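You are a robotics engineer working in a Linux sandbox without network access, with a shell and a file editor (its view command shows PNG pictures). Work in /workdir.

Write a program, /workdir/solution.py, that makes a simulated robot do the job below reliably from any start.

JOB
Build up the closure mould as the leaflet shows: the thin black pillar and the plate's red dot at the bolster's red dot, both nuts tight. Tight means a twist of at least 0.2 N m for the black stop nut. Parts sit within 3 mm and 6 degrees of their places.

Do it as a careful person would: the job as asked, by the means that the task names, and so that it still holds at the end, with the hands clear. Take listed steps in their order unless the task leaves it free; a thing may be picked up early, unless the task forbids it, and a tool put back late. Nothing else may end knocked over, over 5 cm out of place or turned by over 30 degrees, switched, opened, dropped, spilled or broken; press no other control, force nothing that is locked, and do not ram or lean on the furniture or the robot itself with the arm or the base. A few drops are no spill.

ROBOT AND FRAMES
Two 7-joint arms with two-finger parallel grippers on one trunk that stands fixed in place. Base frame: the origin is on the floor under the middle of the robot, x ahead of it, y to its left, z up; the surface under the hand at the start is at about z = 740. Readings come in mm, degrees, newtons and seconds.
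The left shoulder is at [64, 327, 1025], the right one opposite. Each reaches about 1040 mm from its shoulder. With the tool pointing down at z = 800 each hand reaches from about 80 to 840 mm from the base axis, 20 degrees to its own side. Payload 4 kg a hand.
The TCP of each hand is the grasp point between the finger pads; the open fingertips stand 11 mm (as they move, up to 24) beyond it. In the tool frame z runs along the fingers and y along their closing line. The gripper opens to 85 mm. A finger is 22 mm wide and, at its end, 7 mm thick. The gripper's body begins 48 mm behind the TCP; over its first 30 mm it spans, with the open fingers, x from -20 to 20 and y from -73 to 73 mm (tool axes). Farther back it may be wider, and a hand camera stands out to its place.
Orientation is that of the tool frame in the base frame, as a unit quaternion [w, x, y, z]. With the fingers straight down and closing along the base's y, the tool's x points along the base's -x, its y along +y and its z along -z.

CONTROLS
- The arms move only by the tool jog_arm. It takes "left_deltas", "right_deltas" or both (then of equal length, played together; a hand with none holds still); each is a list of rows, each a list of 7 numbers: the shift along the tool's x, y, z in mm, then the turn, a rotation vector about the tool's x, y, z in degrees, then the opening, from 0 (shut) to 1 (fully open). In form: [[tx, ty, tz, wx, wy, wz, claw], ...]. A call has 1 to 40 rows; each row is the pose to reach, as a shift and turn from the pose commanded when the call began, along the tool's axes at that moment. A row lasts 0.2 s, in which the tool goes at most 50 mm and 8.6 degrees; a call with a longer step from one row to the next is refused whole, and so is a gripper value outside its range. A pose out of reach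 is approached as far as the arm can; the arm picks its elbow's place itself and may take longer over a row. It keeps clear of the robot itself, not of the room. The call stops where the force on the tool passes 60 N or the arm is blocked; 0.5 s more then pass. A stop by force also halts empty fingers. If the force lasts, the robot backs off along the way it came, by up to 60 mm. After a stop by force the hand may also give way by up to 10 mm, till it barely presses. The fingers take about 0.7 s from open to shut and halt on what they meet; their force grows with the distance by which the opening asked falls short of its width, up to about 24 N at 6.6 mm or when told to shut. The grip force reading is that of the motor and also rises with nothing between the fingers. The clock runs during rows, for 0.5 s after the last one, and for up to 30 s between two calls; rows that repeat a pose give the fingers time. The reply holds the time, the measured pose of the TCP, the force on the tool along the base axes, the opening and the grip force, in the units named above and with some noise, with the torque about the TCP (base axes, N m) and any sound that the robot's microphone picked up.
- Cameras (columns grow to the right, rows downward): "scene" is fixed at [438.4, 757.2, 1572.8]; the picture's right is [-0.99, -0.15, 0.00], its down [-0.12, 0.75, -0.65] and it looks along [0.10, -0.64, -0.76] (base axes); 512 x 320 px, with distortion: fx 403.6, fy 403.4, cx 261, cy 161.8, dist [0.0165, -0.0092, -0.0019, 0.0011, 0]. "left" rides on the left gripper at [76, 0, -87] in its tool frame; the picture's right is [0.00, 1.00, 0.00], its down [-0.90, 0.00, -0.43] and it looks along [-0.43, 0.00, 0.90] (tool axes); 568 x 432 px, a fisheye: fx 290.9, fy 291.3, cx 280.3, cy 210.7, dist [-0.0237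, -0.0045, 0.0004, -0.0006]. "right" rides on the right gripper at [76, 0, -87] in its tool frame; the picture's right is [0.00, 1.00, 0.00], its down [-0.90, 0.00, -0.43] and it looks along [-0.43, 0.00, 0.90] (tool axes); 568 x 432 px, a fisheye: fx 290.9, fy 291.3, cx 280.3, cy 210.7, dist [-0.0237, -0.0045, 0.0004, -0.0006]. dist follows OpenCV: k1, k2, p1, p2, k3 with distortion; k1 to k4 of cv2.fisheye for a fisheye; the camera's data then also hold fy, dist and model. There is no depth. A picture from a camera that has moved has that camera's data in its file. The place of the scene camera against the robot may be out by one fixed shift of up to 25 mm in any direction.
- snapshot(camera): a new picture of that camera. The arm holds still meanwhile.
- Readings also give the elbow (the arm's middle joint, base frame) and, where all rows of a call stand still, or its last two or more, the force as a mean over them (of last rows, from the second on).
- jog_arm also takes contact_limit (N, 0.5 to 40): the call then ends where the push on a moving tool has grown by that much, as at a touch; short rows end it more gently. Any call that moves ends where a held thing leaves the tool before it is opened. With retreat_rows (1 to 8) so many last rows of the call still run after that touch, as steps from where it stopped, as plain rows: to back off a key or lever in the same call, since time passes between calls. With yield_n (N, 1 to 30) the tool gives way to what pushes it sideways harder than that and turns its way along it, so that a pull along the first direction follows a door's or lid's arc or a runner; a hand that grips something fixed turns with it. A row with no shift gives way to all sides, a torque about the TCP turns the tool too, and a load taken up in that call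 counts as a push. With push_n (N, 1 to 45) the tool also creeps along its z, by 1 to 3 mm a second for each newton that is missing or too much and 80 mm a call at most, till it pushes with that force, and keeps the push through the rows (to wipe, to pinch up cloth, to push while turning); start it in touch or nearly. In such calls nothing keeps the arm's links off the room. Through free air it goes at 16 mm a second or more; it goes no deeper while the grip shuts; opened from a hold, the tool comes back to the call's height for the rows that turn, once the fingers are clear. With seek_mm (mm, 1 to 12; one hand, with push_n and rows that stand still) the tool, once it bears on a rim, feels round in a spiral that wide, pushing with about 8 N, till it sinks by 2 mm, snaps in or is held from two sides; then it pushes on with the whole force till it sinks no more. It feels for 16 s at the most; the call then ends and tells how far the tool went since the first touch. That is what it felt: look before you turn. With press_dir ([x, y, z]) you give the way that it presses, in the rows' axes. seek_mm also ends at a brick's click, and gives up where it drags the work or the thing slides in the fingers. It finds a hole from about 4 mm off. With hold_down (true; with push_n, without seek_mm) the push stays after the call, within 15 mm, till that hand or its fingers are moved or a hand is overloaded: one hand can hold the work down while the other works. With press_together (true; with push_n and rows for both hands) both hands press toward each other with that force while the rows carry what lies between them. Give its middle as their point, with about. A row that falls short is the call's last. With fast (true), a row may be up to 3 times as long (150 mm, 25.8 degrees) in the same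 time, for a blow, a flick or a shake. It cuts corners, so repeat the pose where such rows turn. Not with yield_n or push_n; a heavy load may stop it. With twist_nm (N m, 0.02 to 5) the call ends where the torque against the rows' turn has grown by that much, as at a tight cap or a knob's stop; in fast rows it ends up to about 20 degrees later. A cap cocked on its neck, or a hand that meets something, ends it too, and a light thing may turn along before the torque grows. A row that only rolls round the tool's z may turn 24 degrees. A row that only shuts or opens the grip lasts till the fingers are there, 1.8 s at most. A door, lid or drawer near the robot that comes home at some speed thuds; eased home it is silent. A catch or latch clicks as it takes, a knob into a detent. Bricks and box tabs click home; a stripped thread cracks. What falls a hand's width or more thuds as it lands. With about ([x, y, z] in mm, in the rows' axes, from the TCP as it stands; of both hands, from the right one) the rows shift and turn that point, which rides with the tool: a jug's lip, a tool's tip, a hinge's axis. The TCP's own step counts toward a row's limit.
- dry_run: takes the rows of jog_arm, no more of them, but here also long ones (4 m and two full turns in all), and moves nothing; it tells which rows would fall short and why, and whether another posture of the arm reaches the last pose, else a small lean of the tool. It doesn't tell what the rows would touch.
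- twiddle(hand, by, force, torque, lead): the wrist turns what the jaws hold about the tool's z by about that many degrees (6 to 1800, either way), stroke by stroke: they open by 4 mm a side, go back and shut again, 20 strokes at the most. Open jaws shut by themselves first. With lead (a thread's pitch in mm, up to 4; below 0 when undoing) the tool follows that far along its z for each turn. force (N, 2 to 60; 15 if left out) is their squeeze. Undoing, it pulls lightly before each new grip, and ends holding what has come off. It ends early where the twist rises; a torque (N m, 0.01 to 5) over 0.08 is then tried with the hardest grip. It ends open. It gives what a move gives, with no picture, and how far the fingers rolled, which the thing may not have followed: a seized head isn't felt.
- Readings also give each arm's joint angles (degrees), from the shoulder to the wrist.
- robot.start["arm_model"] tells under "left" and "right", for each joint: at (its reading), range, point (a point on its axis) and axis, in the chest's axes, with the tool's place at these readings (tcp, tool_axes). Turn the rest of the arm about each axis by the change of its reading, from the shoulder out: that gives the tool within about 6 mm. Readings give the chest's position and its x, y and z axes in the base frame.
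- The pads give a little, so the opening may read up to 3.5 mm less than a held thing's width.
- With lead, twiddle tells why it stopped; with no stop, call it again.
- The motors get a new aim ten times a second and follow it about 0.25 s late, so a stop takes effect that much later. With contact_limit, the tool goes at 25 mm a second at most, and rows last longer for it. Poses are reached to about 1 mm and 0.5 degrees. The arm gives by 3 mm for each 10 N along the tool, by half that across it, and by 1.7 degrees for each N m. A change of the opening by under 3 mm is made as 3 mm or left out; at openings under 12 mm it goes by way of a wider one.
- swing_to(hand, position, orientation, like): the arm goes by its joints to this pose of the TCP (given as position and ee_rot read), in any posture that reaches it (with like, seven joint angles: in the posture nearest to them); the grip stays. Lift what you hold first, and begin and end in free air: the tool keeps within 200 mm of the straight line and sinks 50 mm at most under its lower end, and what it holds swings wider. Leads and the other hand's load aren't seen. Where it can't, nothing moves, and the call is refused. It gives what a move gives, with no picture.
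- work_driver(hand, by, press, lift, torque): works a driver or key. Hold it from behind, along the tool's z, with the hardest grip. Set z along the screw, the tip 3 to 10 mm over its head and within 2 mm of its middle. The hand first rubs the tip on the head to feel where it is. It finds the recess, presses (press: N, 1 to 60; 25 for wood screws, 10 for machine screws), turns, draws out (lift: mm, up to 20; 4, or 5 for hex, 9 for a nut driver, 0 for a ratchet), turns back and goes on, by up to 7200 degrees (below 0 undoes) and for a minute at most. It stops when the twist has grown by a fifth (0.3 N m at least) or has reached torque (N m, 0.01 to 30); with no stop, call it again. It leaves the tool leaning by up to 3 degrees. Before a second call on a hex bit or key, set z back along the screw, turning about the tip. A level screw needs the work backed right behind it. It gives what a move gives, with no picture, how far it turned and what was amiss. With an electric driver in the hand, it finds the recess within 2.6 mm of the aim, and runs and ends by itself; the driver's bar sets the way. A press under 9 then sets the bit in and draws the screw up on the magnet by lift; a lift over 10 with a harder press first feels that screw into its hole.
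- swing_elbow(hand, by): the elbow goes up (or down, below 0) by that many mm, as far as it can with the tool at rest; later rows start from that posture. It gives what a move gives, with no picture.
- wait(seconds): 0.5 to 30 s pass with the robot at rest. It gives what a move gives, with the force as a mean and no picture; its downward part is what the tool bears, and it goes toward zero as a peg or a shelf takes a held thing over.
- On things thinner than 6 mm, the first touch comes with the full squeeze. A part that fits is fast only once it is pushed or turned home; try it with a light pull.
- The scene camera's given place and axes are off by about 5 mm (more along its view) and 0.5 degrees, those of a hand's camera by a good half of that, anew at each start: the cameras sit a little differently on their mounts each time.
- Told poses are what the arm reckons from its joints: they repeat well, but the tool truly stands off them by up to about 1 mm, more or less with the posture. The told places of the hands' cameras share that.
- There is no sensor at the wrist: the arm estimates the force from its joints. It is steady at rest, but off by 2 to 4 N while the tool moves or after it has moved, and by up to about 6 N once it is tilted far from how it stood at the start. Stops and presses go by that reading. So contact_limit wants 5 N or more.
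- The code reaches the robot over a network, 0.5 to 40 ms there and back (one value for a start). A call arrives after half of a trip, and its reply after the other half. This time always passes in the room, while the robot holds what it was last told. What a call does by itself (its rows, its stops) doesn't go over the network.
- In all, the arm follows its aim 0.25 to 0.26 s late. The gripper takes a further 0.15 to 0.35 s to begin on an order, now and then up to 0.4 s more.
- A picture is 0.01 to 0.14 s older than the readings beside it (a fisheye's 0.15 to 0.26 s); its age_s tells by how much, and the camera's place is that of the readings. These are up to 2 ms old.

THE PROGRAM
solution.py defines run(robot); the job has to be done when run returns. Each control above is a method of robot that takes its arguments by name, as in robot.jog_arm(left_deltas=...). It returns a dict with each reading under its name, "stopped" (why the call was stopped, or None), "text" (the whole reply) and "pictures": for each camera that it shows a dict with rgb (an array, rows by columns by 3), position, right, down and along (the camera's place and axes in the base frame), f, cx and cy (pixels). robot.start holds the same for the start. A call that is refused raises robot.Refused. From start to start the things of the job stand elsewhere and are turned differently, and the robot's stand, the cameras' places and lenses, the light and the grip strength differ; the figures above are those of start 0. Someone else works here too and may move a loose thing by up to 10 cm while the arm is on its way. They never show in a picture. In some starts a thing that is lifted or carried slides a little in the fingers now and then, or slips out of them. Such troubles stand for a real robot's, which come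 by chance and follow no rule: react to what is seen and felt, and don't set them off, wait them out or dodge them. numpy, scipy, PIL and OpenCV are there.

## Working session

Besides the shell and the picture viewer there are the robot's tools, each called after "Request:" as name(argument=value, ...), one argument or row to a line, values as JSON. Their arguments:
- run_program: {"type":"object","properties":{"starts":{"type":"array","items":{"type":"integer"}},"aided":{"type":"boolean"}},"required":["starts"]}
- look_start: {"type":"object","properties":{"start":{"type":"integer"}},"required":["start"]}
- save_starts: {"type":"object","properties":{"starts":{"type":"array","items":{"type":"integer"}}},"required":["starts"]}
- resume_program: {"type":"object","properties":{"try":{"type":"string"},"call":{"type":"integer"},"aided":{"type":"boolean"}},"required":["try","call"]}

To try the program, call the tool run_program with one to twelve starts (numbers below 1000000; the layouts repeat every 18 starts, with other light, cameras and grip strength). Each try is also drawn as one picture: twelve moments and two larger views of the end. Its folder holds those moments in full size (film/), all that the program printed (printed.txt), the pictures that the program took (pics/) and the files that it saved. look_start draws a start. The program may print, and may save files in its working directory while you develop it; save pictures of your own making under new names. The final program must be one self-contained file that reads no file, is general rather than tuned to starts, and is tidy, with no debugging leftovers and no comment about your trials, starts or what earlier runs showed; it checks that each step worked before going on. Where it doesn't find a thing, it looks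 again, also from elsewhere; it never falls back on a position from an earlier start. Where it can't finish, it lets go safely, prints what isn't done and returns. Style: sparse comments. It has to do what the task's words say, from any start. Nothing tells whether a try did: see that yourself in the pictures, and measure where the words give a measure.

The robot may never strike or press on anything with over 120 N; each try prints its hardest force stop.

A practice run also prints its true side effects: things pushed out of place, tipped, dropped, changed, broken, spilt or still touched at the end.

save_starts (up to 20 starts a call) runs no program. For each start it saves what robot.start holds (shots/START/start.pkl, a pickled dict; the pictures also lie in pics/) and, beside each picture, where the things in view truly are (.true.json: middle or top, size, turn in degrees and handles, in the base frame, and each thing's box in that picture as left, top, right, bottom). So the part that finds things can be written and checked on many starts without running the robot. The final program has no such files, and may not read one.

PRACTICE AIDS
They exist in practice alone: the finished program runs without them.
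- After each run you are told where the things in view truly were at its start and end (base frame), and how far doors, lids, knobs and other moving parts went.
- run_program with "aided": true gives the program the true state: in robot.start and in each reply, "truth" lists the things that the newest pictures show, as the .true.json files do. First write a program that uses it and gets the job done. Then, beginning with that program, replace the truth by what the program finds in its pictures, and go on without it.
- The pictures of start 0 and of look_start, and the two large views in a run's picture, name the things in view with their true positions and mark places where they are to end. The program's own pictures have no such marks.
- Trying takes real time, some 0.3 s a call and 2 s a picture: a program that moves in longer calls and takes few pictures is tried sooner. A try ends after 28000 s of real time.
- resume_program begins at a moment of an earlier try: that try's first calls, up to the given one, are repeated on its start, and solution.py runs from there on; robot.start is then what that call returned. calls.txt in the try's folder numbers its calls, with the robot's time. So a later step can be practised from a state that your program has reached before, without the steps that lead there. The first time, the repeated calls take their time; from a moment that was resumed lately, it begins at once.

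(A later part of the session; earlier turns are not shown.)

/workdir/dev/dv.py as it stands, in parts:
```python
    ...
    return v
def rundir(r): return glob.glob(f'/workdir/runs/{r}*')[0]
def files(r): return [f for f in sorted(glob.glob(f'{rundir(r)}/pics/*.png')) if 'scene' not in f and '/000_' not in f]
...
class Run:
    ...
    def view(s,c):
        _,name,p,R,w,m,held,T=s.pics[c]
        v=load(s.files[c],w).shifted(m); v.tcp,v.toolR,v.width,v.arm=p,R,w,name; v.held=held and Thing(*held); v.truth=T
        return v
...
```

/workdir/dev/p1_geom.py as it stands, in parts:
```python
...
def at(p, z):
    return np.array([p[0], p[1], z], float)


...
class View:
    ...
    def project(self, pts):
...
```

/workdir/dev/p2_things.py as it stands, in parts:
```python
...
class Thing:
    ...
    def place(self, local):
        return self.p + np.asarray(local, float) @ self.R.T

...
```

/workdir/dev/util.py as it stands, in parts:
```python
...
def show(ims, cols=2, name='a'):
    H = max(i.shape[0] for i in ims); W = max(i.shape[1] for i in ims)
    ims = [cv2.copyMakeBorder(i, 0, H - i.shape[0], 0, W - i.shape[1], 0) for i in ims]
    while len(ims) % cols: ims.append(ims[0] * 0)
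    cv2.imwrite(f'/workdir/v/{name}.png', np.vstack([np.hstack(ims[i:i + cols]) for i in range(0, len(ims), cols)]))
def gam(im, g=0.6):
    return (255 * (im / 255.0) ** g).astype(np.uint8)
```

Request:
run_program(
  starts=[0,1,7,10],
  aided=true,
)

```text
start 0: the program ran to its end; ended at 745 s after 388 calls; force stops 0; side effects: cm ring on the floor; picture: runs/009_start0/film.png
truly, at the start (base frame, mm): thin black pillar middle [724.0, 302.0, 787.0], turned -77.0 degrees; die spring middle [546.0, -18.0, 752.0], turned -125.0 degrees; guide pillar middle [736.0, 252.0, 787.0], turned -77.0 degrees; die spring middle [680.0, -108.0, 752.0], turned -93.0 degrees; guide pillar middle [700.0, 404.0, 787.0], turned -77.0 degrees; die spring middle [541.0, -183.0, 752.0], turned -7.0 degrees; guide pillar middle [712.0, 353.0, 787.0], turned -77.0 degrees; die spring middle [502.0, -135.0, 752.0], turned 88.0 degrees; mould core middle [517.0, 424.0, 776.0], turned -164.0 degrees; stripper ring middle [470.0, -53.0, 748.0], turned -132.0 degrees; mould core middle [493.0, 120.0, 776.0], turned 88.0 degrees; stripper ring middle [583.0, -104.0, 748.0], turned 17.0 degrees; mould core middle [631.0, 244.0, 776.0], turned -170.0 degrees; stripper ring middle [606.0, -168.0, 748.0], turned -112.0 degrees; mould core middle [730.0, 37.0, 776.0], turned -62.0 degrees; stripper ring middle [603.0, -359.0, 748.0], turned 4.0 degrees
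truly, at the end (base frame, mm): thin black pillar middle [622.0, 152.0, 833.0], turned -85.0 degrees; die spring middle [543.0, 14.0, 752.0], turned 111.0 degrees; guide pillar middle [649.0, 120.0, 815.0], turned -156.0 degrees; die spring middle [682.0, -102.0, 752.0], turned -98.0 degrees; guide pillar middle [701.0, 404.0, 787.0], turned -86.0 degrees; die spring middle [541.0, -184.0, 752.0], turned -7.0 degrees; guide pillar middle [669.0, 273.0, 748.0], turned 71.0 degrees; die spring middle [749.0, 77.0, 753.0], turned 90.0 degrees; mould core middle [667.0, 37.0, 812.0], turned 180.0 degrees; stripper ring middle [518.0, -107.0, 748.0], turned 6.0 degrees; mould core middle [667.0, 103.0, 812.0], turned 90.0 degrees; stripper ring middle [582.0, -105.0, 748.0], turned 19.0 degrees; mould core middle [613.0, 103.0, 812.0], turned -180.0 degrees; stripper ring middle [622.0, -103.0, 748.0], turned -107.0 degrees; mould core middle [631.0, 55.0, 804.0], turned 154.0 degrees; stripper ring middle [229.0, 137.0, 8.0], turned 166.0 degrees

start 1: the program ran to its end; ended at 813 s after 400 calls; force stops 0; side effects: cm plate on the floor; picture: runs/009_start1/film.png
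truly, at the start (base frame, mm): thin black pillar middle [744.0, 259.0, 787.0], turned -78.0 degrees; die spring middle [572.0, -420.0, 752.0], turned 5.0 degrees; guide pillar middle [755.0, 209.0, 787.0], turned -78.0 degrees; die spring middle [581.0, -261.0, 752.0], turned -122.0 degrees; guide pillar middle [721.0, 361.0, 787.0], turned -78.0 degrees; die spring middle [684.0, -514.0, 752.0], turned 136.0 degrees; guide pillar middle [733.0, 310.0, 787.0], turned -78.0 degrees; die spring middle [537.0, -187.0, 752.0], turned -108.0 degrees; mould core middle [526.0, 301.0, 776.0], turned 89.0 degrees; stripper ring middle [511.0, -113.0, 748.0], turned -79.0 degrees; mould core middle [596.0, 161.0, 776.0], turned -14.0 degrees; stripper ring middle [501.0, -394.0, 748.0], turned 124.0 degrees; mould core middle [544.0, 130.0, 776.0], turned -92.0 degrees; stripper ring middle [735.0, -92.0, 748.0], turned 127.0 degrees; mould core middle [531.0, 9.0, 776.0], turned 120.0 degrees; stripper ring middle [584.0, -364.0, 748.0], turned -84.0 degrees
truly, at the end (base frame, mm): thin black pillar middle [621.0, -49.0, 799.0], turned 160.0 degrees; die spring middle [605.0, -219.0, 752.0], turned 11.0 degrees; guide pillar middle [778.0, -18.0, 748.0], turned -127.0 degrees; die spring middle [597.0, -255.0, 753.0], turned -80.0 degrees; guide pillar middle [733.0, 358.0, 811.0], turned -79.0 degrees; die spring middle [665.0, -33.0, 804.0], turned 170.0 degrees; guide pillar middle [767.0, -91.0, 748.0], turned -109.0 degrees; die spring middle [534.0, -183.0, 752.0], turned -115.0 degrees; mould core middle [515.0, 74.0, 753.0], turned -66.0 degrees; stripper ring middle [510.0, -113.0, 748.0], turned -72.0 degrees; mould core middle [652.0, 29.0, 828.0],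 turned -17.0 degrees; stripper ring middle [536.0, -283.0, 748.0], turned 129.0 degrees; mould core middle [613.0, 3.0, 812.0], turned -90.0 degrees; stripper ring middle [733.0, -110.0, 748.0], turned 123.0 degrees; mould core middle [554.0, 0.0, 776.0], turned 101.0 degrees; stripper ring middle [666.0, -63.0, 803.0], turned 40.0 degrees

start 7: the program ran to its end; ended at 763 s after 385 calls; force stops 0; side effects: cm nut on the floor; picture: runs/009_start7/film.png
truly, at the start (base frame, mm): thin black pillar middle [757.0, 304.0, 787.0], turned -111.0 degrees; die spring middle [791.0, -72.0, 752.0], turned 166.0 degrees; guide pillar middle [738.0, 256.0, 787.0], turned -111.0 degrees; die spring middle [609.0, -493.0, 752.0], turned 79.0 degrees; guide pillar middle [795.0, 401.0, 787.0], turned -111.0 degrees; die spring middle [598.0, -124.0, 752.0], turned -166.0 degrees; guide pillar middle [776.0, 353.0, 787.0], turned -111.0 degrees; die spring middle [740.0, -462.0, 752.0], turned 86.0 degrees; mould core middle [573.0, 173.0, 776.0], turned 134.0 degrees; stripper ring middle [547.0, -114.0, 748.0], turned 86.0 degrees; mould core middle [657.0, 242.0, 776.0], turned -44.0 degrees; stripper ring middle [588.0, 29.0, 748.0], turned -56.0 degrees; mould core middle [649.0, 172.0, 776.0], turned 81.0 degrees; stripper ring middle [605.0, -340.0, 748.0], turned 127.0 degrees; mould core middle [600.0, 308.0, 776.0], turned -158.0 degrees; stripper ring middle [539.0, -331.0, 748.0], turned -173.0 degrees
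truly, at the end (base frame, mm): thin black pillar middle [717.0, 34.0, 808.0], turned -82.0 degrees; die spring middle [791.0, -72.0, 752.0], turned 166.0 degrees; guide pillar middle [689.0, 36.0, 800.0], turned -171.0 degrees; die spring middle [614.0, -498.0, 752.0], turned 82.0 degrees; guide pillar middle [633.0, 403.0, 748.0], turned 9.0 degrees; die spring middle [607.0, -1.0, 753.0], turned -94.0 degrees; guide pillar middle [755.0, 345.0, 811.0], turned -109.0 degrees; die spring middle [643.0, -320.0, 752.0], turned 66.0 degrees; mould core middle [754.0, 192.0, 753.0], turned -174.0 degrees; stripper ring middle [561.0, -57.0, 748.0], turned 98.0 degrees; mould core middle [717.0, -13.0, 812.0], turned -90.0 degrees; stripper ring middle [588.0, 30.0, 748.0], turned -50.0 degrees; mould core middle [717.0, 53.0, 812.0], turned 90.0 degrees; stripper ring middle [640.0, -188.0, 748.0], turned 137.0 degrees; mould core middle [663.0, 53.0, 812.0], turned -180.0 degrees; stripper ring middle [605.0, -175.0, 748.0], turned -170.0 degrees

start 10: the program ran to its end; ended at 827 s after 408 calls; force stops 0; side effects: cm spring on the floor; picture: runs/009_start10/film.png
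truly, at the start (base frame, mm): thin black pillar middle [650.0, 290.0, 787.0], turned -106.0 degrees; die spring middle [477.0, -417.0, 752.0], turned -102.0 degrees; guide pillar middle [636.0, 240.0, 787.0], turned -106.0 degrees; die spring middle [444.0, -162.0, 752.0], turned 145.0 degrees; guide pillar middle [678.0, 390.0, 787.0], turned -106.0 degrees; die spring middle [495.0, -123.0, 752.0], turned 54.0 degrees; guide pillar middle [664.0, 340.0, 787.0], turned -106.0 degrees; die spring middle [505.0, -196.0, 752.0], turned 90.0 degrees; mould core middle [505.0, 125.0, 776.0], turned 119.0 degrees; stripper ring middle [461.0, -251.0, 748.0], turned 151.0 degrees; mould core middle [467.0, 190.0, 776.0], turned 50.0 degrees; stripper ring middle [462.0, 5.0, 748.0], turned -90.0 degrees; mould core middle [620.0, 470.0, 776.0], turned -139.0 degrees; stripper ring middle [532.0, -321.0, 748.0], turned 112.0 degrees; mould core middle [710.0, -39.0, 776.0], turned -104.0 degrees; stripper ring middle [441.0, -57.0, 748.0], turned 157.0 degrees
truly, at the end (base frame, mm): thin black pillar middle [545.0, 70.0, 799.0], turned -57.0 degrees; die spring middle [525.0, -194.0, 753.0], turned 177.0 degrees; guide pillar middle [665.0, 83.0, 748.0], turned -2.0 degrees; die spring middle [568.0, -299.0, 753.0], turned -178.0 degrees; guide pillar middle [764.0, 269.0, 748.0], turned -162.0 degrees; die spring middle [502.0, -122.0, 752.0], turned 50.0 degrees; guide pillar middle [633.0, 53.0, 802.0], turned -49.0 degrees; die spring middle [147.0, 214.0, 13.0], turned 22.0 degrees; mould core middle [582.0, 61.0, 828.0], turned 120.0 degrees; stripper ring middle [505.0, -163.0, 748.0], turned -141.0 degrees; mould core middle [612.0, 35.0, 809.0], turned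 1.0 degrees; stripper ring middle [472.0, 12.0, 748.0], turned 15.0 degrees; mould core middle [563.0, 103.0, 812.0], turned -179.0 degrees; stripper ring middle [526.0, -312.0, 748.0], turned 113.0 degrees; mould core middle [694.0, 47.0, 753.0], turned 75.0 degrees; stripper ring middle [514.0, 6.0, 758.0], turned 84.0 degrees
```

```bash
cd /workdir; for s in 0 1 7 10; do echo == $s; grep -E 'LETGO|REAL|DROPPED|stuck|astray|ASTRAY|short by|off the route|searched|left the tool' runs/009_start$s/log.txt | sed 's/err.*stopped/stopped/' | cut -c1-120 ; done
```

```text
== 0
[48 128s]   short by straight 13.89
[50 133s]   short by wiggle -1.11
[63 154s]   short by straight 12.72
[64 156s]   short by wiggle -0.79
[77 181s]   short by straight 0.46
[96 210s] LETGO core mould [639.49  67.98 900.95]
[114 236s] LETGO pillar mould [626.7  123.87 911.82]
[131 262s] LETGO pillar rack [713.32 385.6  886.01]
[148 287s] LETGO pillar mould [693.15 142.62 861.15]
[165 313s] LETGO thin pillar mould [605.82 131.5  906.87]
[181 336s] astray the fingers did not close on the spring
[190 356s] LETGO spring here [ 676.96 -108.68  802.18]
[202 379s]   searched spring [-15.96 -61.42  -0.04] 0.99 0.72
[209 396s] REAL DROP
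[209 396s] LETGO spring way [ 538.98 -183.78  751.64]
[210 397s]     mv r 4  to [ 539.2 -183.9  870.9] stopped in row 1 (right hand): the held thing left the tool; the comman
[226 427s] LETGO spring mould [660.21  51.67 889.12]
[247 471s] LETGO spring way [587.07  17.91 825.8 ]
[267 514s] LETGO ring here [ 583.   -105.1   797.87]
[285 548s] LETGO ring way [537.8   -6.71 813.2 ]
[303 588s] LETGO ring mould [610.05  90.65 882.84]
[322 630s] LETGO ring way [619.25 -73.54 808.07]
[340 661s] LETGO nut way [624.02 254.93 790.03]
[358 697s] LETGO plate way [ 694.9  -149.94  830.62]
== 1
[38 112s]   searched core [ 1.26  0.28 -0.04] 0.85 0.36
[46 125s]   short by straight 0.48
[61 158s]   searched core [0.02 0.26 0.14] 0.8 0.48
[67 170s] LETGO core mould [661.91 -10.88 855.15]
[86 212s] LETGO pillar mould [679.47 -68.9  856.93]
[106 253s] LETGO pillar rack [741.01 353.98 836.82]
[125 281s] LETGO core way [581.13 -10.44 905.14]
[144 327s] LETGO pillar mould [644.56 -36.14 855.63]
[163 369s] LETGO thin pillar mould [627.   -27.85 905.49]
[183 412s] LETGO core mould [625.12  39.84 905.48]
[201 442s] LETGO spring here [ 534.2  -187.53  801.89]
[218 469s] LETGO spring way [ 598.22 -185.19  801.23]
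[235 503s] LETGO spring mould [650.89 -26.27 826.21]
[254 542s] LETGO spring way [ 605.03 -217.95  801.72]
[270 570s] astray the fingers did not close on the ring
[279 590s] LETGO ring here [ 510.49 -112.91  797.86]
[291 616s]   searched ring [-40.24 -40.29  -0.07] 0.92 0.63
[299 628s] LETGO ring way [ 551.67 -257.87  797.49]
[316 658s] LETGO ring mould [655.62 -62.89 843.7 ]
[334 691s] LETGO nut way [573.08  90.62 820.08]
[351 722s] LETGO nut mould [654.92 -14.31 875.57]
[369 757s] LETGO plate mould [612.17   0.74 886.55]
== 7
[47 122s]   short by straight -0.34
[60 142s]   short by straight 0.12
[75 166s]   short by straight 0.0
[96 210s] LETGO core mould [721.58  94.92 907.82]
[115 254s] LETGO pillar mould [648.63  34.31 911.7 ]
[134 293s] LETGO pillar rack [785.46 357.83 836.6 ]
[151 318s] LETGO pillar mould [704.17  42.25 916.23]
[170 359s] LETGO thin pillar mould [725.26 -14.49 915.87]
[188 393s] LETGO spring here [ 608.78 -494.11  801.87]
[205 423s] LETGO spring way [ 718.22 -261.16  816.65]
[222 447s] LETGO spring mould [684.45  13.06 887.95]
[240 479s] LETGO ring here [587.9   30.   812.93]
[258 511s] LETGO ring way [ 615.13 -156.48  798.03]
[276 548s] LETGO ring mould [648.21 -40.91 822.09]
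[294 582s] LETGO ring way [ 648.5  -157.91  797.22]
[312 614s] LETGO nut way [679.56 234.69 804.45]
[328 639s]   off the route None
[331 653s]   off the route None
[334 666s]   off the route None
[336 672s] REAL DROP or stuck the left arm does not get to its place
[336 672s] LETGO nut mould [ 298.32  677.59 1059.7 ]
[354 709s] LETGO plate mould [724.7  -97.16 906.03]
== 10
[47 133s]   short by straight 0.41
[66 166s] LETGO core mould [612.35  31.65 857.52]
[83 195s] LETGO pillar mould [603.45  84.42 856.53]
[100 223s] LETGO pillar rack [633.32 237.55 897.05]
[118 259s] LETGO core way [659.51   7.29 851.05]
[136 294s] LETGO pillar mould [624.33  76.91 856.27]
[153 323s] LETGO thin pillar mould [568.77  49.08 856.84]
[171 352s] LETGO core mould [636.81  -3.56 850.93]
[188 377s] LETGO spring here [ 494.92 -123.54  802.31]
[201 410s]   searched spring [92.91  6.07 -0.04] 0.98 0.76
[210 432s] LETGO spring way [ 540.61 -143.61  802.05]
[224 457s] astray something is in the way of the fingers
[232 470s] LETGO spring mould [541.04  35.23 826.69]
[251 511s] LETGO spring way [565.07 -35.15 855.98]
[270 554s] LETGO ring here [ 531.58 -321.1   797.35]
[287 586s] LETGO ring way [ 514.04 -117.59  797.98]
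[304 617s] LETGO ring mould [546.02 -11.78 847.76]
[323 652s] LETGO ring way [529.15  18.44 822.31]
[342 695s] LETGO nut way [566.79 159.63 865.12]
[359 728s] LETGO nut mould [642.7  119.3  831.82]
[377 765s] LETGO plate mould [639.08  78.71 896.55]
```

```bash
cd /workdir; c() { grep -E "^\[($2) " runs/009_start$1/log.txt | cut -c1-250; echo; }; c 0 '17[5-9]|18[0-9]|20[2-9]|210'; c 1 '26[5-9]|270'; c 10 '22[0-4]'; c 7 '32[0-8]'; grep -E "seen" runs/009_start1/log.txt | head -5
```

```text
[175 327s]     mv l 13  to [ 501.9 -135.5  838.2] err [-0.4  0.4 -0.5] [-0.1  0.   0.1] F [-1.  -0.1  0.1] w 55.1 q [ 53  56  16  56 -14  70   6] 
[176 327s]   seen spring [-0.06 -1.62 -0.07] 0.74 true err [-0.2 -2.1 -0.4]
[177 329s]     mv l 4  to [ 501.8 -137.1  808.2] err [ 0.1 -0.1  0.2] [-0.1  0.   0.1] F [-0.9 -1.4  0. ] w 37.2 q [ 53  58  16  57 -15  66   6] 
[178 331s]     mv l 9 {'contact_limit': 9} to [ 501.8 -137.1  770.9] err [ 0.4 -0.1 -0.1] [-0.1  0.   0.1] F [-0.8 -1.8 -0.3] w 37.2 q [ 53  61  17  58 -17  63   8] 
[179 332s]     mv l 2  to [ 501.9 -137.2  770.8] err [ 0.3 -0.  -0. ] [-0.1  0.   0.1] F [-1.  -1.8 -0.3] w 0.0 q [ 53  61  17  58 -17  63   8] 
[180 334s]     mv l 2  to [ 502.  -137.2  770.8] err [ 0.2 -0.  -0. ] [-0.1  0.   0. ] F [-0.9 -1.7 -0.4] w 38.0 q [ 53  61  17  58 -17  63   8] 
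[181 336s]     mv l 5  to [ 501.9 -135.5  838.2] err [0.6 0.2 0.3] [-0.1  0.   0.1] F [-0.4 -1.2 -0.3] w 38.0 q [ 53  56  17  56 -15  70   7] 
[181 336s] astray the fingers did not close on the spring
[181 336s]   route [  0.   150.     0.86  64.37]
[182 342s]     mv l 28  to [ 306.5  682.3 1080. ] err [ 1.2 -0.   1.4] [ 0.1 -0.2 -0.2] F [-1.  -0.5 -0.1] w 38.0 q [-17  22  57  82 -18  86  18] 
[182 342s]   route [ 0.    0.    0.75 41.82]
[183 347s]     mv r 23  to [ 679.2 -107.4  838.2] err [-0.7  0.2  0.2] [-0.   0.1  0.1] F [-1.5 -0.7 -0.6] w 55.1 q [19 58 -1 49  1 72 -5] 
[184 347s]   seen spring [-1.03 -1.34 -0.05] 0.76 true err [-1.8 -0.7 -0.4]
[185 348s]     mv r 5  to [ 678.2 -108.7  808.2] err [-0.4  0.2 -0. ] [-0.   0.1  0.1] F [-0.7  1.3  1.2] w 37.2 q [19 60 -1 52  1 68 -5] 
[186 351s]     mv r 9 {'contact_limit': 9} to [ 678.2 -108.7  770.9] err [-0.9 -0.1 -0.1] [-0.   0.1  0.1] F [-0.8 -0.9  1.2] w 37.2 q [19 63 -1 53  1 64 -5] 
[187 352s]     mv r 2  to [ 677.9 -108.7  770.8] err [0.7 0.3 0.1] [-0.   0.1  0. ] F [ 0.4 -0.6 -0.1] w 25.5 q [19 63 -1 53  1 64 -5] 
[188 354s]     mv r 6  to [ 678.1 -108.6  820.9] err [-1.1 -0.1 -0.5] [-0.   0.1  0. ] F [-0.3  0.1 -1.7] w 25.5 q [19 59 -1 51  1 70 -5] 
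[188 354s]   route [ 0.    0.    0.   50.48]
[189 355s]     mv r 5  to [ 677.  -108.7  830.9] err [-0.1  0.4  0.7] [ 0.1 -0.1 -0. ] F [-0.3  0.7 -1.4] w 25.5 q [19 58 -1 51  1 71 -5] 
[202 379s]   seen spring [ 0.1  -0.69 -0.  ] 0.0 true err [-39.1  45.2  -0.4]
[202 379s]   searched spring [-15.96 -61.42  -0.04] 0.99 0.72
[202 379s]   route [  0.   150.     0.87  61.94]
[203 385s]     mv l 28  to [ 306.5  682.3 1080. ] err [1.9 0.1 0.5] [ 0.2 -0.3  0. ] F [-0.5 -1.  -1.3] w 55.9 q [-16  22  57  82 -18  86  18] 
[203 385s]   route [ 0.    0.    0.88 87.5 ]
[204 390s]     mv r 20  to [ 540.7 -182.9  838.3] err [ 0.1 -0.2 -0.6] [-0.   0.1  0.1] F [-0.5  0.1 -0.6] w 55.1 q [22 39  9 92 -7 50  4] 
[205 390s]   seen spring [-1.68 -0.86 -0.01] 0.74 true err [-2.  -0.8 -0.4]
[206 391s]     mv r 4  to [ 539.  -183.8  808.3] err [-0.2 -0.3 -0.2] [-0.   0.1  0.1] F [-0.7 -0.3 -0.5] w 37.2 q [22 42  8 94 -8 45  5] 
[207 393s]     mv r 9 {'contact_limit': 9} to [ 539.  -183.8  770.9] err [ 0.3 -0.1 -0.2] [-0.   0.1  0.1] F [-0.2  0.4  0.8] w 37.2 q [22 45  8 95 -8 40  5] 
[208 394s]     mv r 2  to [ 539.1 -183.8  770.9] err [ 0.2 -0.1 -0.2] [-0.   0.1  0. ] F [-0.2  0.3  1. ] w 25.2 q [22 45  8 95 -8 40  5] 
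[209 396s]     mv r 6  to [ 539.1 -183.8  820.8] err [ 0.2 -0.1  0.2] [-0.   0.1  0. ] F [ 0.6  0.  -2.5] w 18.5 q [22 40  8 93 -7 47  4] 
[209 396s] REAL DROP
[209 396s] LETGO spring way [ 538.98 -183.78  751.64]
[210 397s]     mv r 4  to [ 539.2 -183.9  870.9] err [ -0.2  -0.  -49. ] [-0.  0.  0.] F [ 0.2 -1.6 -2.3] w 0.0 q [22 40  8 93 -7 47  4] stopped in row 1 (right hand): the held thing left the tool; the commanded pose is now the measured one
[210 397s]   route [ 0.    0.    0.   71.11]

[265 562s]   seen ring [-0.32  0.12 -0.01] 0.75 true err [-2.1  0.2  0.1]
[266 563s]     mv r 4  to [ 581.9 -363.8  801.1] err [ 0.5  0.  -0.7] [0.2 0.1 0.2] F [0.1 0.  2. ] w 47.2 q [-9 45 -8 88  8 47 -2] 
[267 565s]     mv r 7 {'contact_limit': 9} to [ 581.9 -363.8  772.5] err [-0.3  0.4  0.2] [0.2 0.1 0.2] F [-0.7 -0.4  1.6] w 47.2 q [-8 48 -8 90  8 44 -2] 
[268 567s]     mv r 2  to [ 581.8 -363.7  772.5] err [-0.2  0.3  0.4] [0.2 0.1 0.2] F [-0.6 -0.5  1.6] w 0.0 q [-8 48 -8 90  8 44 -2] 
[269 569s]     mv r 2  to [ 581.7 -363.6  772.6] err [-0.1  0.2  0.3] [0.1 0.1 0.1] F [-0.6 -0.5  1.6] w 47.2 q [-8 48 -8 90  8 44 -2] 
[270 570s]     mv r 4  to [ 582.2 -364.   831.1] err [0.5 0.1 0.2] [-0.2 -0.2 -0.2] F [0.4 0.2 0.5] w 47.2 q [-8 42 -8 88  7 51 -2] 
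[270 570s] astray the fingers did not close on the ring
[270 570s]   route [ 0.    0.    0.59 69.7 ]

[220 451s]     mv r 17  to [ 538.  -155.9  838.2] err [-0.5 -0.5  0. ] [ 0.1 -0.1  0.1] F [ 0.6  0.8 -0.7] w 55.1 q [20 39  1 91 -1 50 -4] 
[221 451s]   seen spring [ 0.66  5.98 -0.05] 0.54 true err [-0.4  0.1 -0.5]
[222 453s]     mv r 5  to [ 538.6 -149.9  808.2] err [-0.2 -0.3 -0.3] [ 0.1 -0.1  0.1] F [ 0.6  0.6 -1.1] w 37.1 q [21 42  1 92 -1 46 -5] 
[223 455s]     mv r 9 {'contact_limit': 9} to [ 538.6 -149.9  770.8] err [2.8 0.2 8.7] [ 0.1 -0.5  0.1] F [ 0.4  0.4 -1. ] w 37.1 q [21 45  1 92 -1 42 -5] stopped in row 9 (right hand): the force on the tool changed by as much as was asked; the comma
[224 457s]     mv r 4  to [ 538.  -155.9  838.2] err [ 0.1 -0.   0.9] [ 0.1 -0.2  0.1] F [-1.5 -0.1 -0.5] w 37.1 q [20 39  1 91 -1 50 -4] 
[224 457s] astray something is in the way of the fingers
[224 457s]   route [ 0.    0.    0.   78.56]

[320 626s]     mv l 9  to [550.3 327.9 959. ] err [-0.1 -0.4  0.6] [0.2 0.2 0.1] F [-2.5 -1.6 -2.3] w 84.8 q [ 37  18  46 113 -29  32  26] 
[321 626s]   route [ 0.    0.    0.63 92.02]
[322 628s]     mv l 9  to [550.2 445.  842.8] err [ 0.5 -0.2  0.1] [-0.   0.1  0.2] F [-1.6 -2.8 -1.6] w 58.0 q [ 12  44  42  92 -33  57  32] 
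[323 628s]   seen nut [-0.38 -0.22 -0.05] 0.82 true err 
[324 629s]     mv l 5  to [549.8 444.8 812.8] err [-0.4  0.  -0.2] [-0.   0.2  0. ] F [-1.5 -1.8  0.2] w 40.0 q [ 11  46  40  94 -35  53  34] 
[325 632s]     mv l 9 {'contact_limit': 9} to [549.8 444.8 773.7] err [0.1 0.1 0. ] [-0.   0.1  0. ] F [ 0.  -2.1  0.7] w 40.0 q [  9  50  37  95 -38  49  35] 
[326 633s]     mv l 2  to [549.8 444.8 773.7] err [ 0.1 -0.   0.2] [-0.   0.1  0. ] F [ 0.2 -1.9  1.2] w 28.1 q [  9  50  37  95 -38  49  35] 
[327 635s]     mv l 6  to [549.9 444.8 823.7] err [ 0.  -0.5  0.5] [-0.   0.1 -0.1] F [-0.4 -1.3 -2.7] w 28.1 q [ 11  45  41  93 -34  55  33] 
[327 635s]   route [ 0.    0.    2.   43.71]
[328 639s]     mv l 18  to [740.2  96.6 910. ] err [-5.4  7.6 -2.4] [-0.2 -0.5  0.1] F [-2.8  0.7 -0.9] w 28.1 q [ 19  74  42   2 -41 104 -27] 
[328 639s]   off the route None

[38 112s]   seen core [ 1.21  0.4  -0.  ] 0.31 true err [-1.2 -0.5  0. ]
[61 158s]   seen core [-0.31  0.36  0.04] 0.32 true err [-1.2  0.  -0. ]
[80 201s]   seen pillar [ 0.87 -0.34 -0.01] 0.65 true err [-1.2 -1.   0.4]
[99 242s]   seen pillar [-0.39 -0.75  0.02] 0.66 true err [-0.8 -1.1  0.6]
[117 268s]   seen core [ 1.4  -0.16  0.03] 0.47 true err [-0.2 -0.6  0. ]
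```

```bash
cd /workdir/dev; cat > t18.py <<'EOF'
from dv import *
import sys
r=Run('009_start'+sys.argv[1]+'/'[:0]) if False else None
import dv
def rundir2(x): return f'/workdir/runs/{x}'
dv.rundir=rundir2
r=Run('009_start'+sys.argv[1])
cs=sorted(r.pics); ims=[]
D=[(c,tag,ts) for c,tag,ts in r.notes if tag.startswith('drop')]
for c,tag,ts in [D[int(k)] for k in sys.argv[2:]]:
    spot=[t for t in ts if t.kind=='bolster'][0].place([0,0,52]) if 'mould' in tag else at(ts[0].middle,750)
    for k in [k for k in cs if k>c][:4]:
        v=r.view(k); u=np.clip(v.project(spot).astype(int),[140,110],[568-140,432-110])
        im=cv2.resize(gam(v.rgb[u[1]-110:u[1]+110,u[0]-140:u[0]+140,::-1],.8),None,fx=1.6,fy=1.6,interpolation=cv2.INTER_CUBIC)
        cv2.putText(im,f'{k} {ts[0].kind} {tag}',(5,15),0,.5,(0,255,255)); ims.append(im)
show(ims,4)
EOF
sed -i "s#def rundir(r): return glob.glob(f'/workdir/runs/{r}\*')\[0\]#def rundir(r): return sorted(glob.glob(f'/workdir/runs/{r}*'))[0]#" dv.py; python t18.py 10 0 1 4 6
```

```text
(no output)
```

View /workdir/v/a.png

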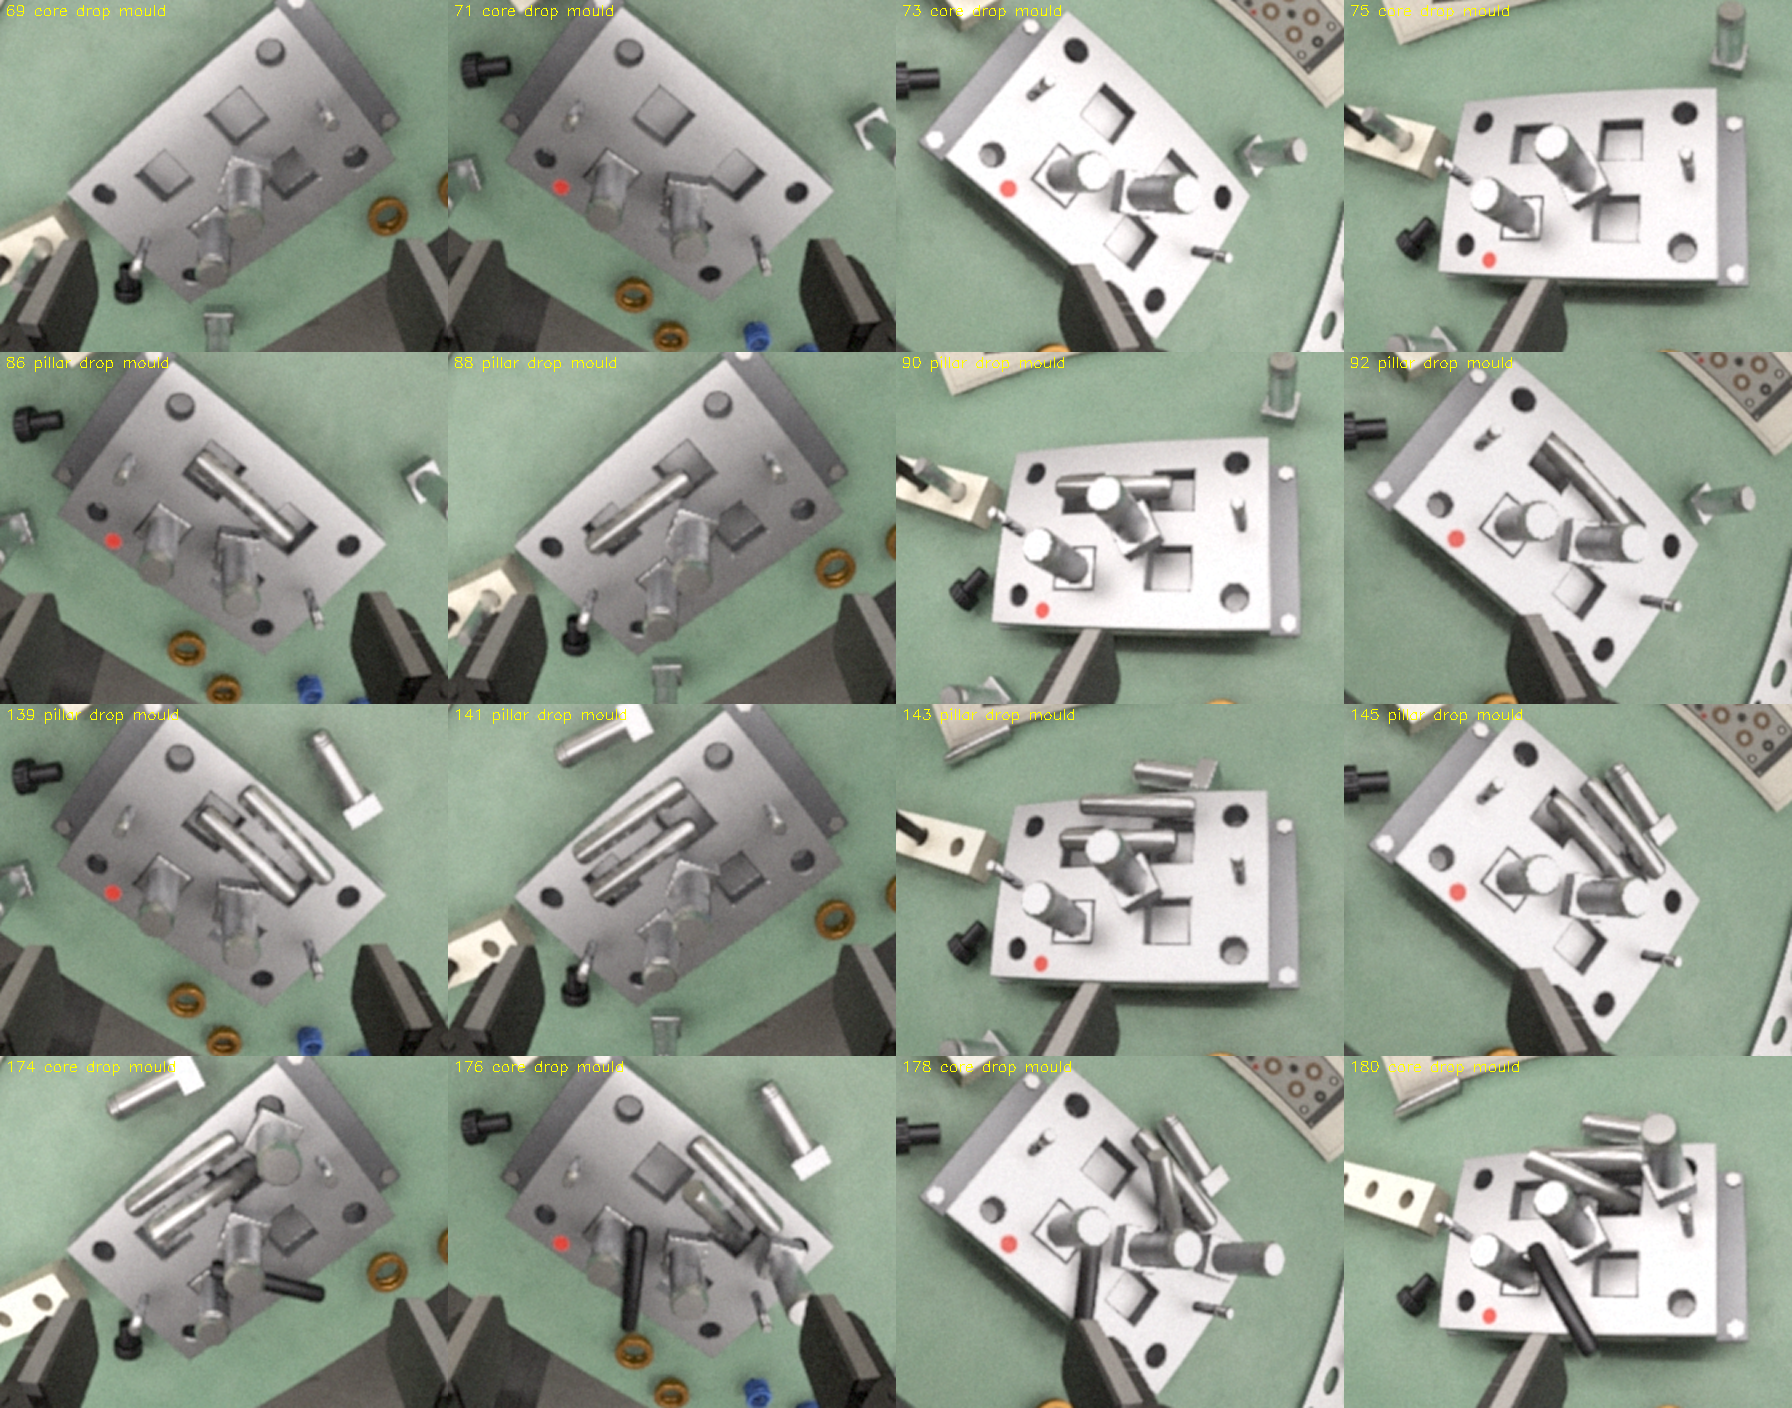

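```bash
cd /workdir/dev; cat > t19.py <<'EOF'
from dv import *
r=Run('009_start10')
T=r.pics[180][-1]
T=T['things'] if isinstance(T,dict) else T
for t in T: print({k:v for k,v in t.items() if k!='box'})
EOF
python t19.py; python t18.py 1 2 3 6 15
```

```text
{'name': 'thin black pillar', 'centre': [545.0, 70.0, 799.0], 'size': [14.0, 14.0, 83.0], 'yaw': -57.0, 'tilt': 90, 'foot_top_z': [791.0, 807.0]}
{'name': 'die spring', 'centre': [477.0, -417.0, 752.0], 'size': [26.0, 26.0, 25.0], 'yaw': -102.0, 'tilt': 0, 'foot_top_z': [740.0, 765.0]}
{'name': 'guide pillar', 'centre': [642.0, 62.0, 800.0], 'size': [16.0, 16.0, 83.0], 'yaw': 174.0, 'tilt': 90, 'foot_top_z': [791.0, 809.0]}
{'name': 'die spring', 'centre': [444.0, -162.0, 752.0], 'size': [26.0, 26.0, 25.0], 'yaw': 145.0, 'tilt': 0, 'foot_top_z': [740.0, 765.0]}
{'name': 'guide pillar', 'centre': [761.0, 268.0, 748.0], 'size': [16.0, 16.0, 83.0], 'yaw': -162.0, 'tilt': 90, 'foot_top_z': [737.0, 759.0]}
{'name': 'die spring', 'centre': [495.0, -123.0, 752.0], 'size': [26.0, 26.0, 25.0], 'yaw': 54.0, 'tilt': 0, 'foot_top_z': [740.0, 765.0]}
{'name': 'guide pillar', 'centre': [621.0, 59.0, 807.0], 'size': [16.0, 16.0, 83.0], 'yaw': -32.0, 'tilt': 55, 'foot_top_z': [774.0, 839.0]}
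{'name': 'die spring', 'centre': [505.0, -196.0, 752.0], 'size': [26.0, 26.0, 25.0], 'yaw': 90.0, 'tilt': 0, 'foot_top_z': [740.0, 765.0]}
{'name': 'mould core', 'centre': [585.0, 58.0, 828.0], 'size': [28.0, 28.0, 72.0], 'yaw': 120.0, 'tilt': 0, 'foot_top_z': [792.0, 864.0]}
{'name': 'stripper ring', 'centre': [461.0, -251.0, 748.0], 'size': [35.0, 35.0, 16.0], 'yaw': 151.0, 'tilt': 0, 'foot_top_z': [740.0, 756.0]}
{'name': 'mould core', 'centre': [624.0, 2.0, 828.0], 'size': [28.0, 28.0, 72.0], 'yaw': 25.0, 'tilt': 0, 'foot_top_z': [792.0, 864.0]}
{'name': 'stripper ring', 'centre': [462.0, 5.0, 748.0], 'size': [35.0, 35.0, 16.0], 'yaw': -90.0, 'tilt': 0, 'foot_top_z': [740.0, 756.0]}
{'name': 'mould core', 'centre': [563.0, 103.0, 812.0], 'size': [28.0, 28.0, 72.0], 'yaw': -179.0, 'tilt': 0, 'foot_top_z': [776.0, 848.0]}
{'name': 'stripper ring', 'centre': [532.0, -321.0, 748.0], 'size': [35.0, 35.0, 16.0], 'yaw': 112.0, 'tilt': 0, 'foot_top_z': [740.0, 756.0]}
{'name': 'mould core', 'centre': [694.0, 47.0, 753.0], 'size': [28.0, 28.0, 72.0], 'yaw': 75.0, 'tilt': 93, 'foot_top_z': [737.0, 769.0]}
{'name': 'stripper ring', 'centre': [441.0, -57.0, 748.0], 'size': [35.0, 35.0, 16.0], 'yaw': 157.0, 'tilt': 0, 'foot_top_z': [740.0, 756.0]}
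```

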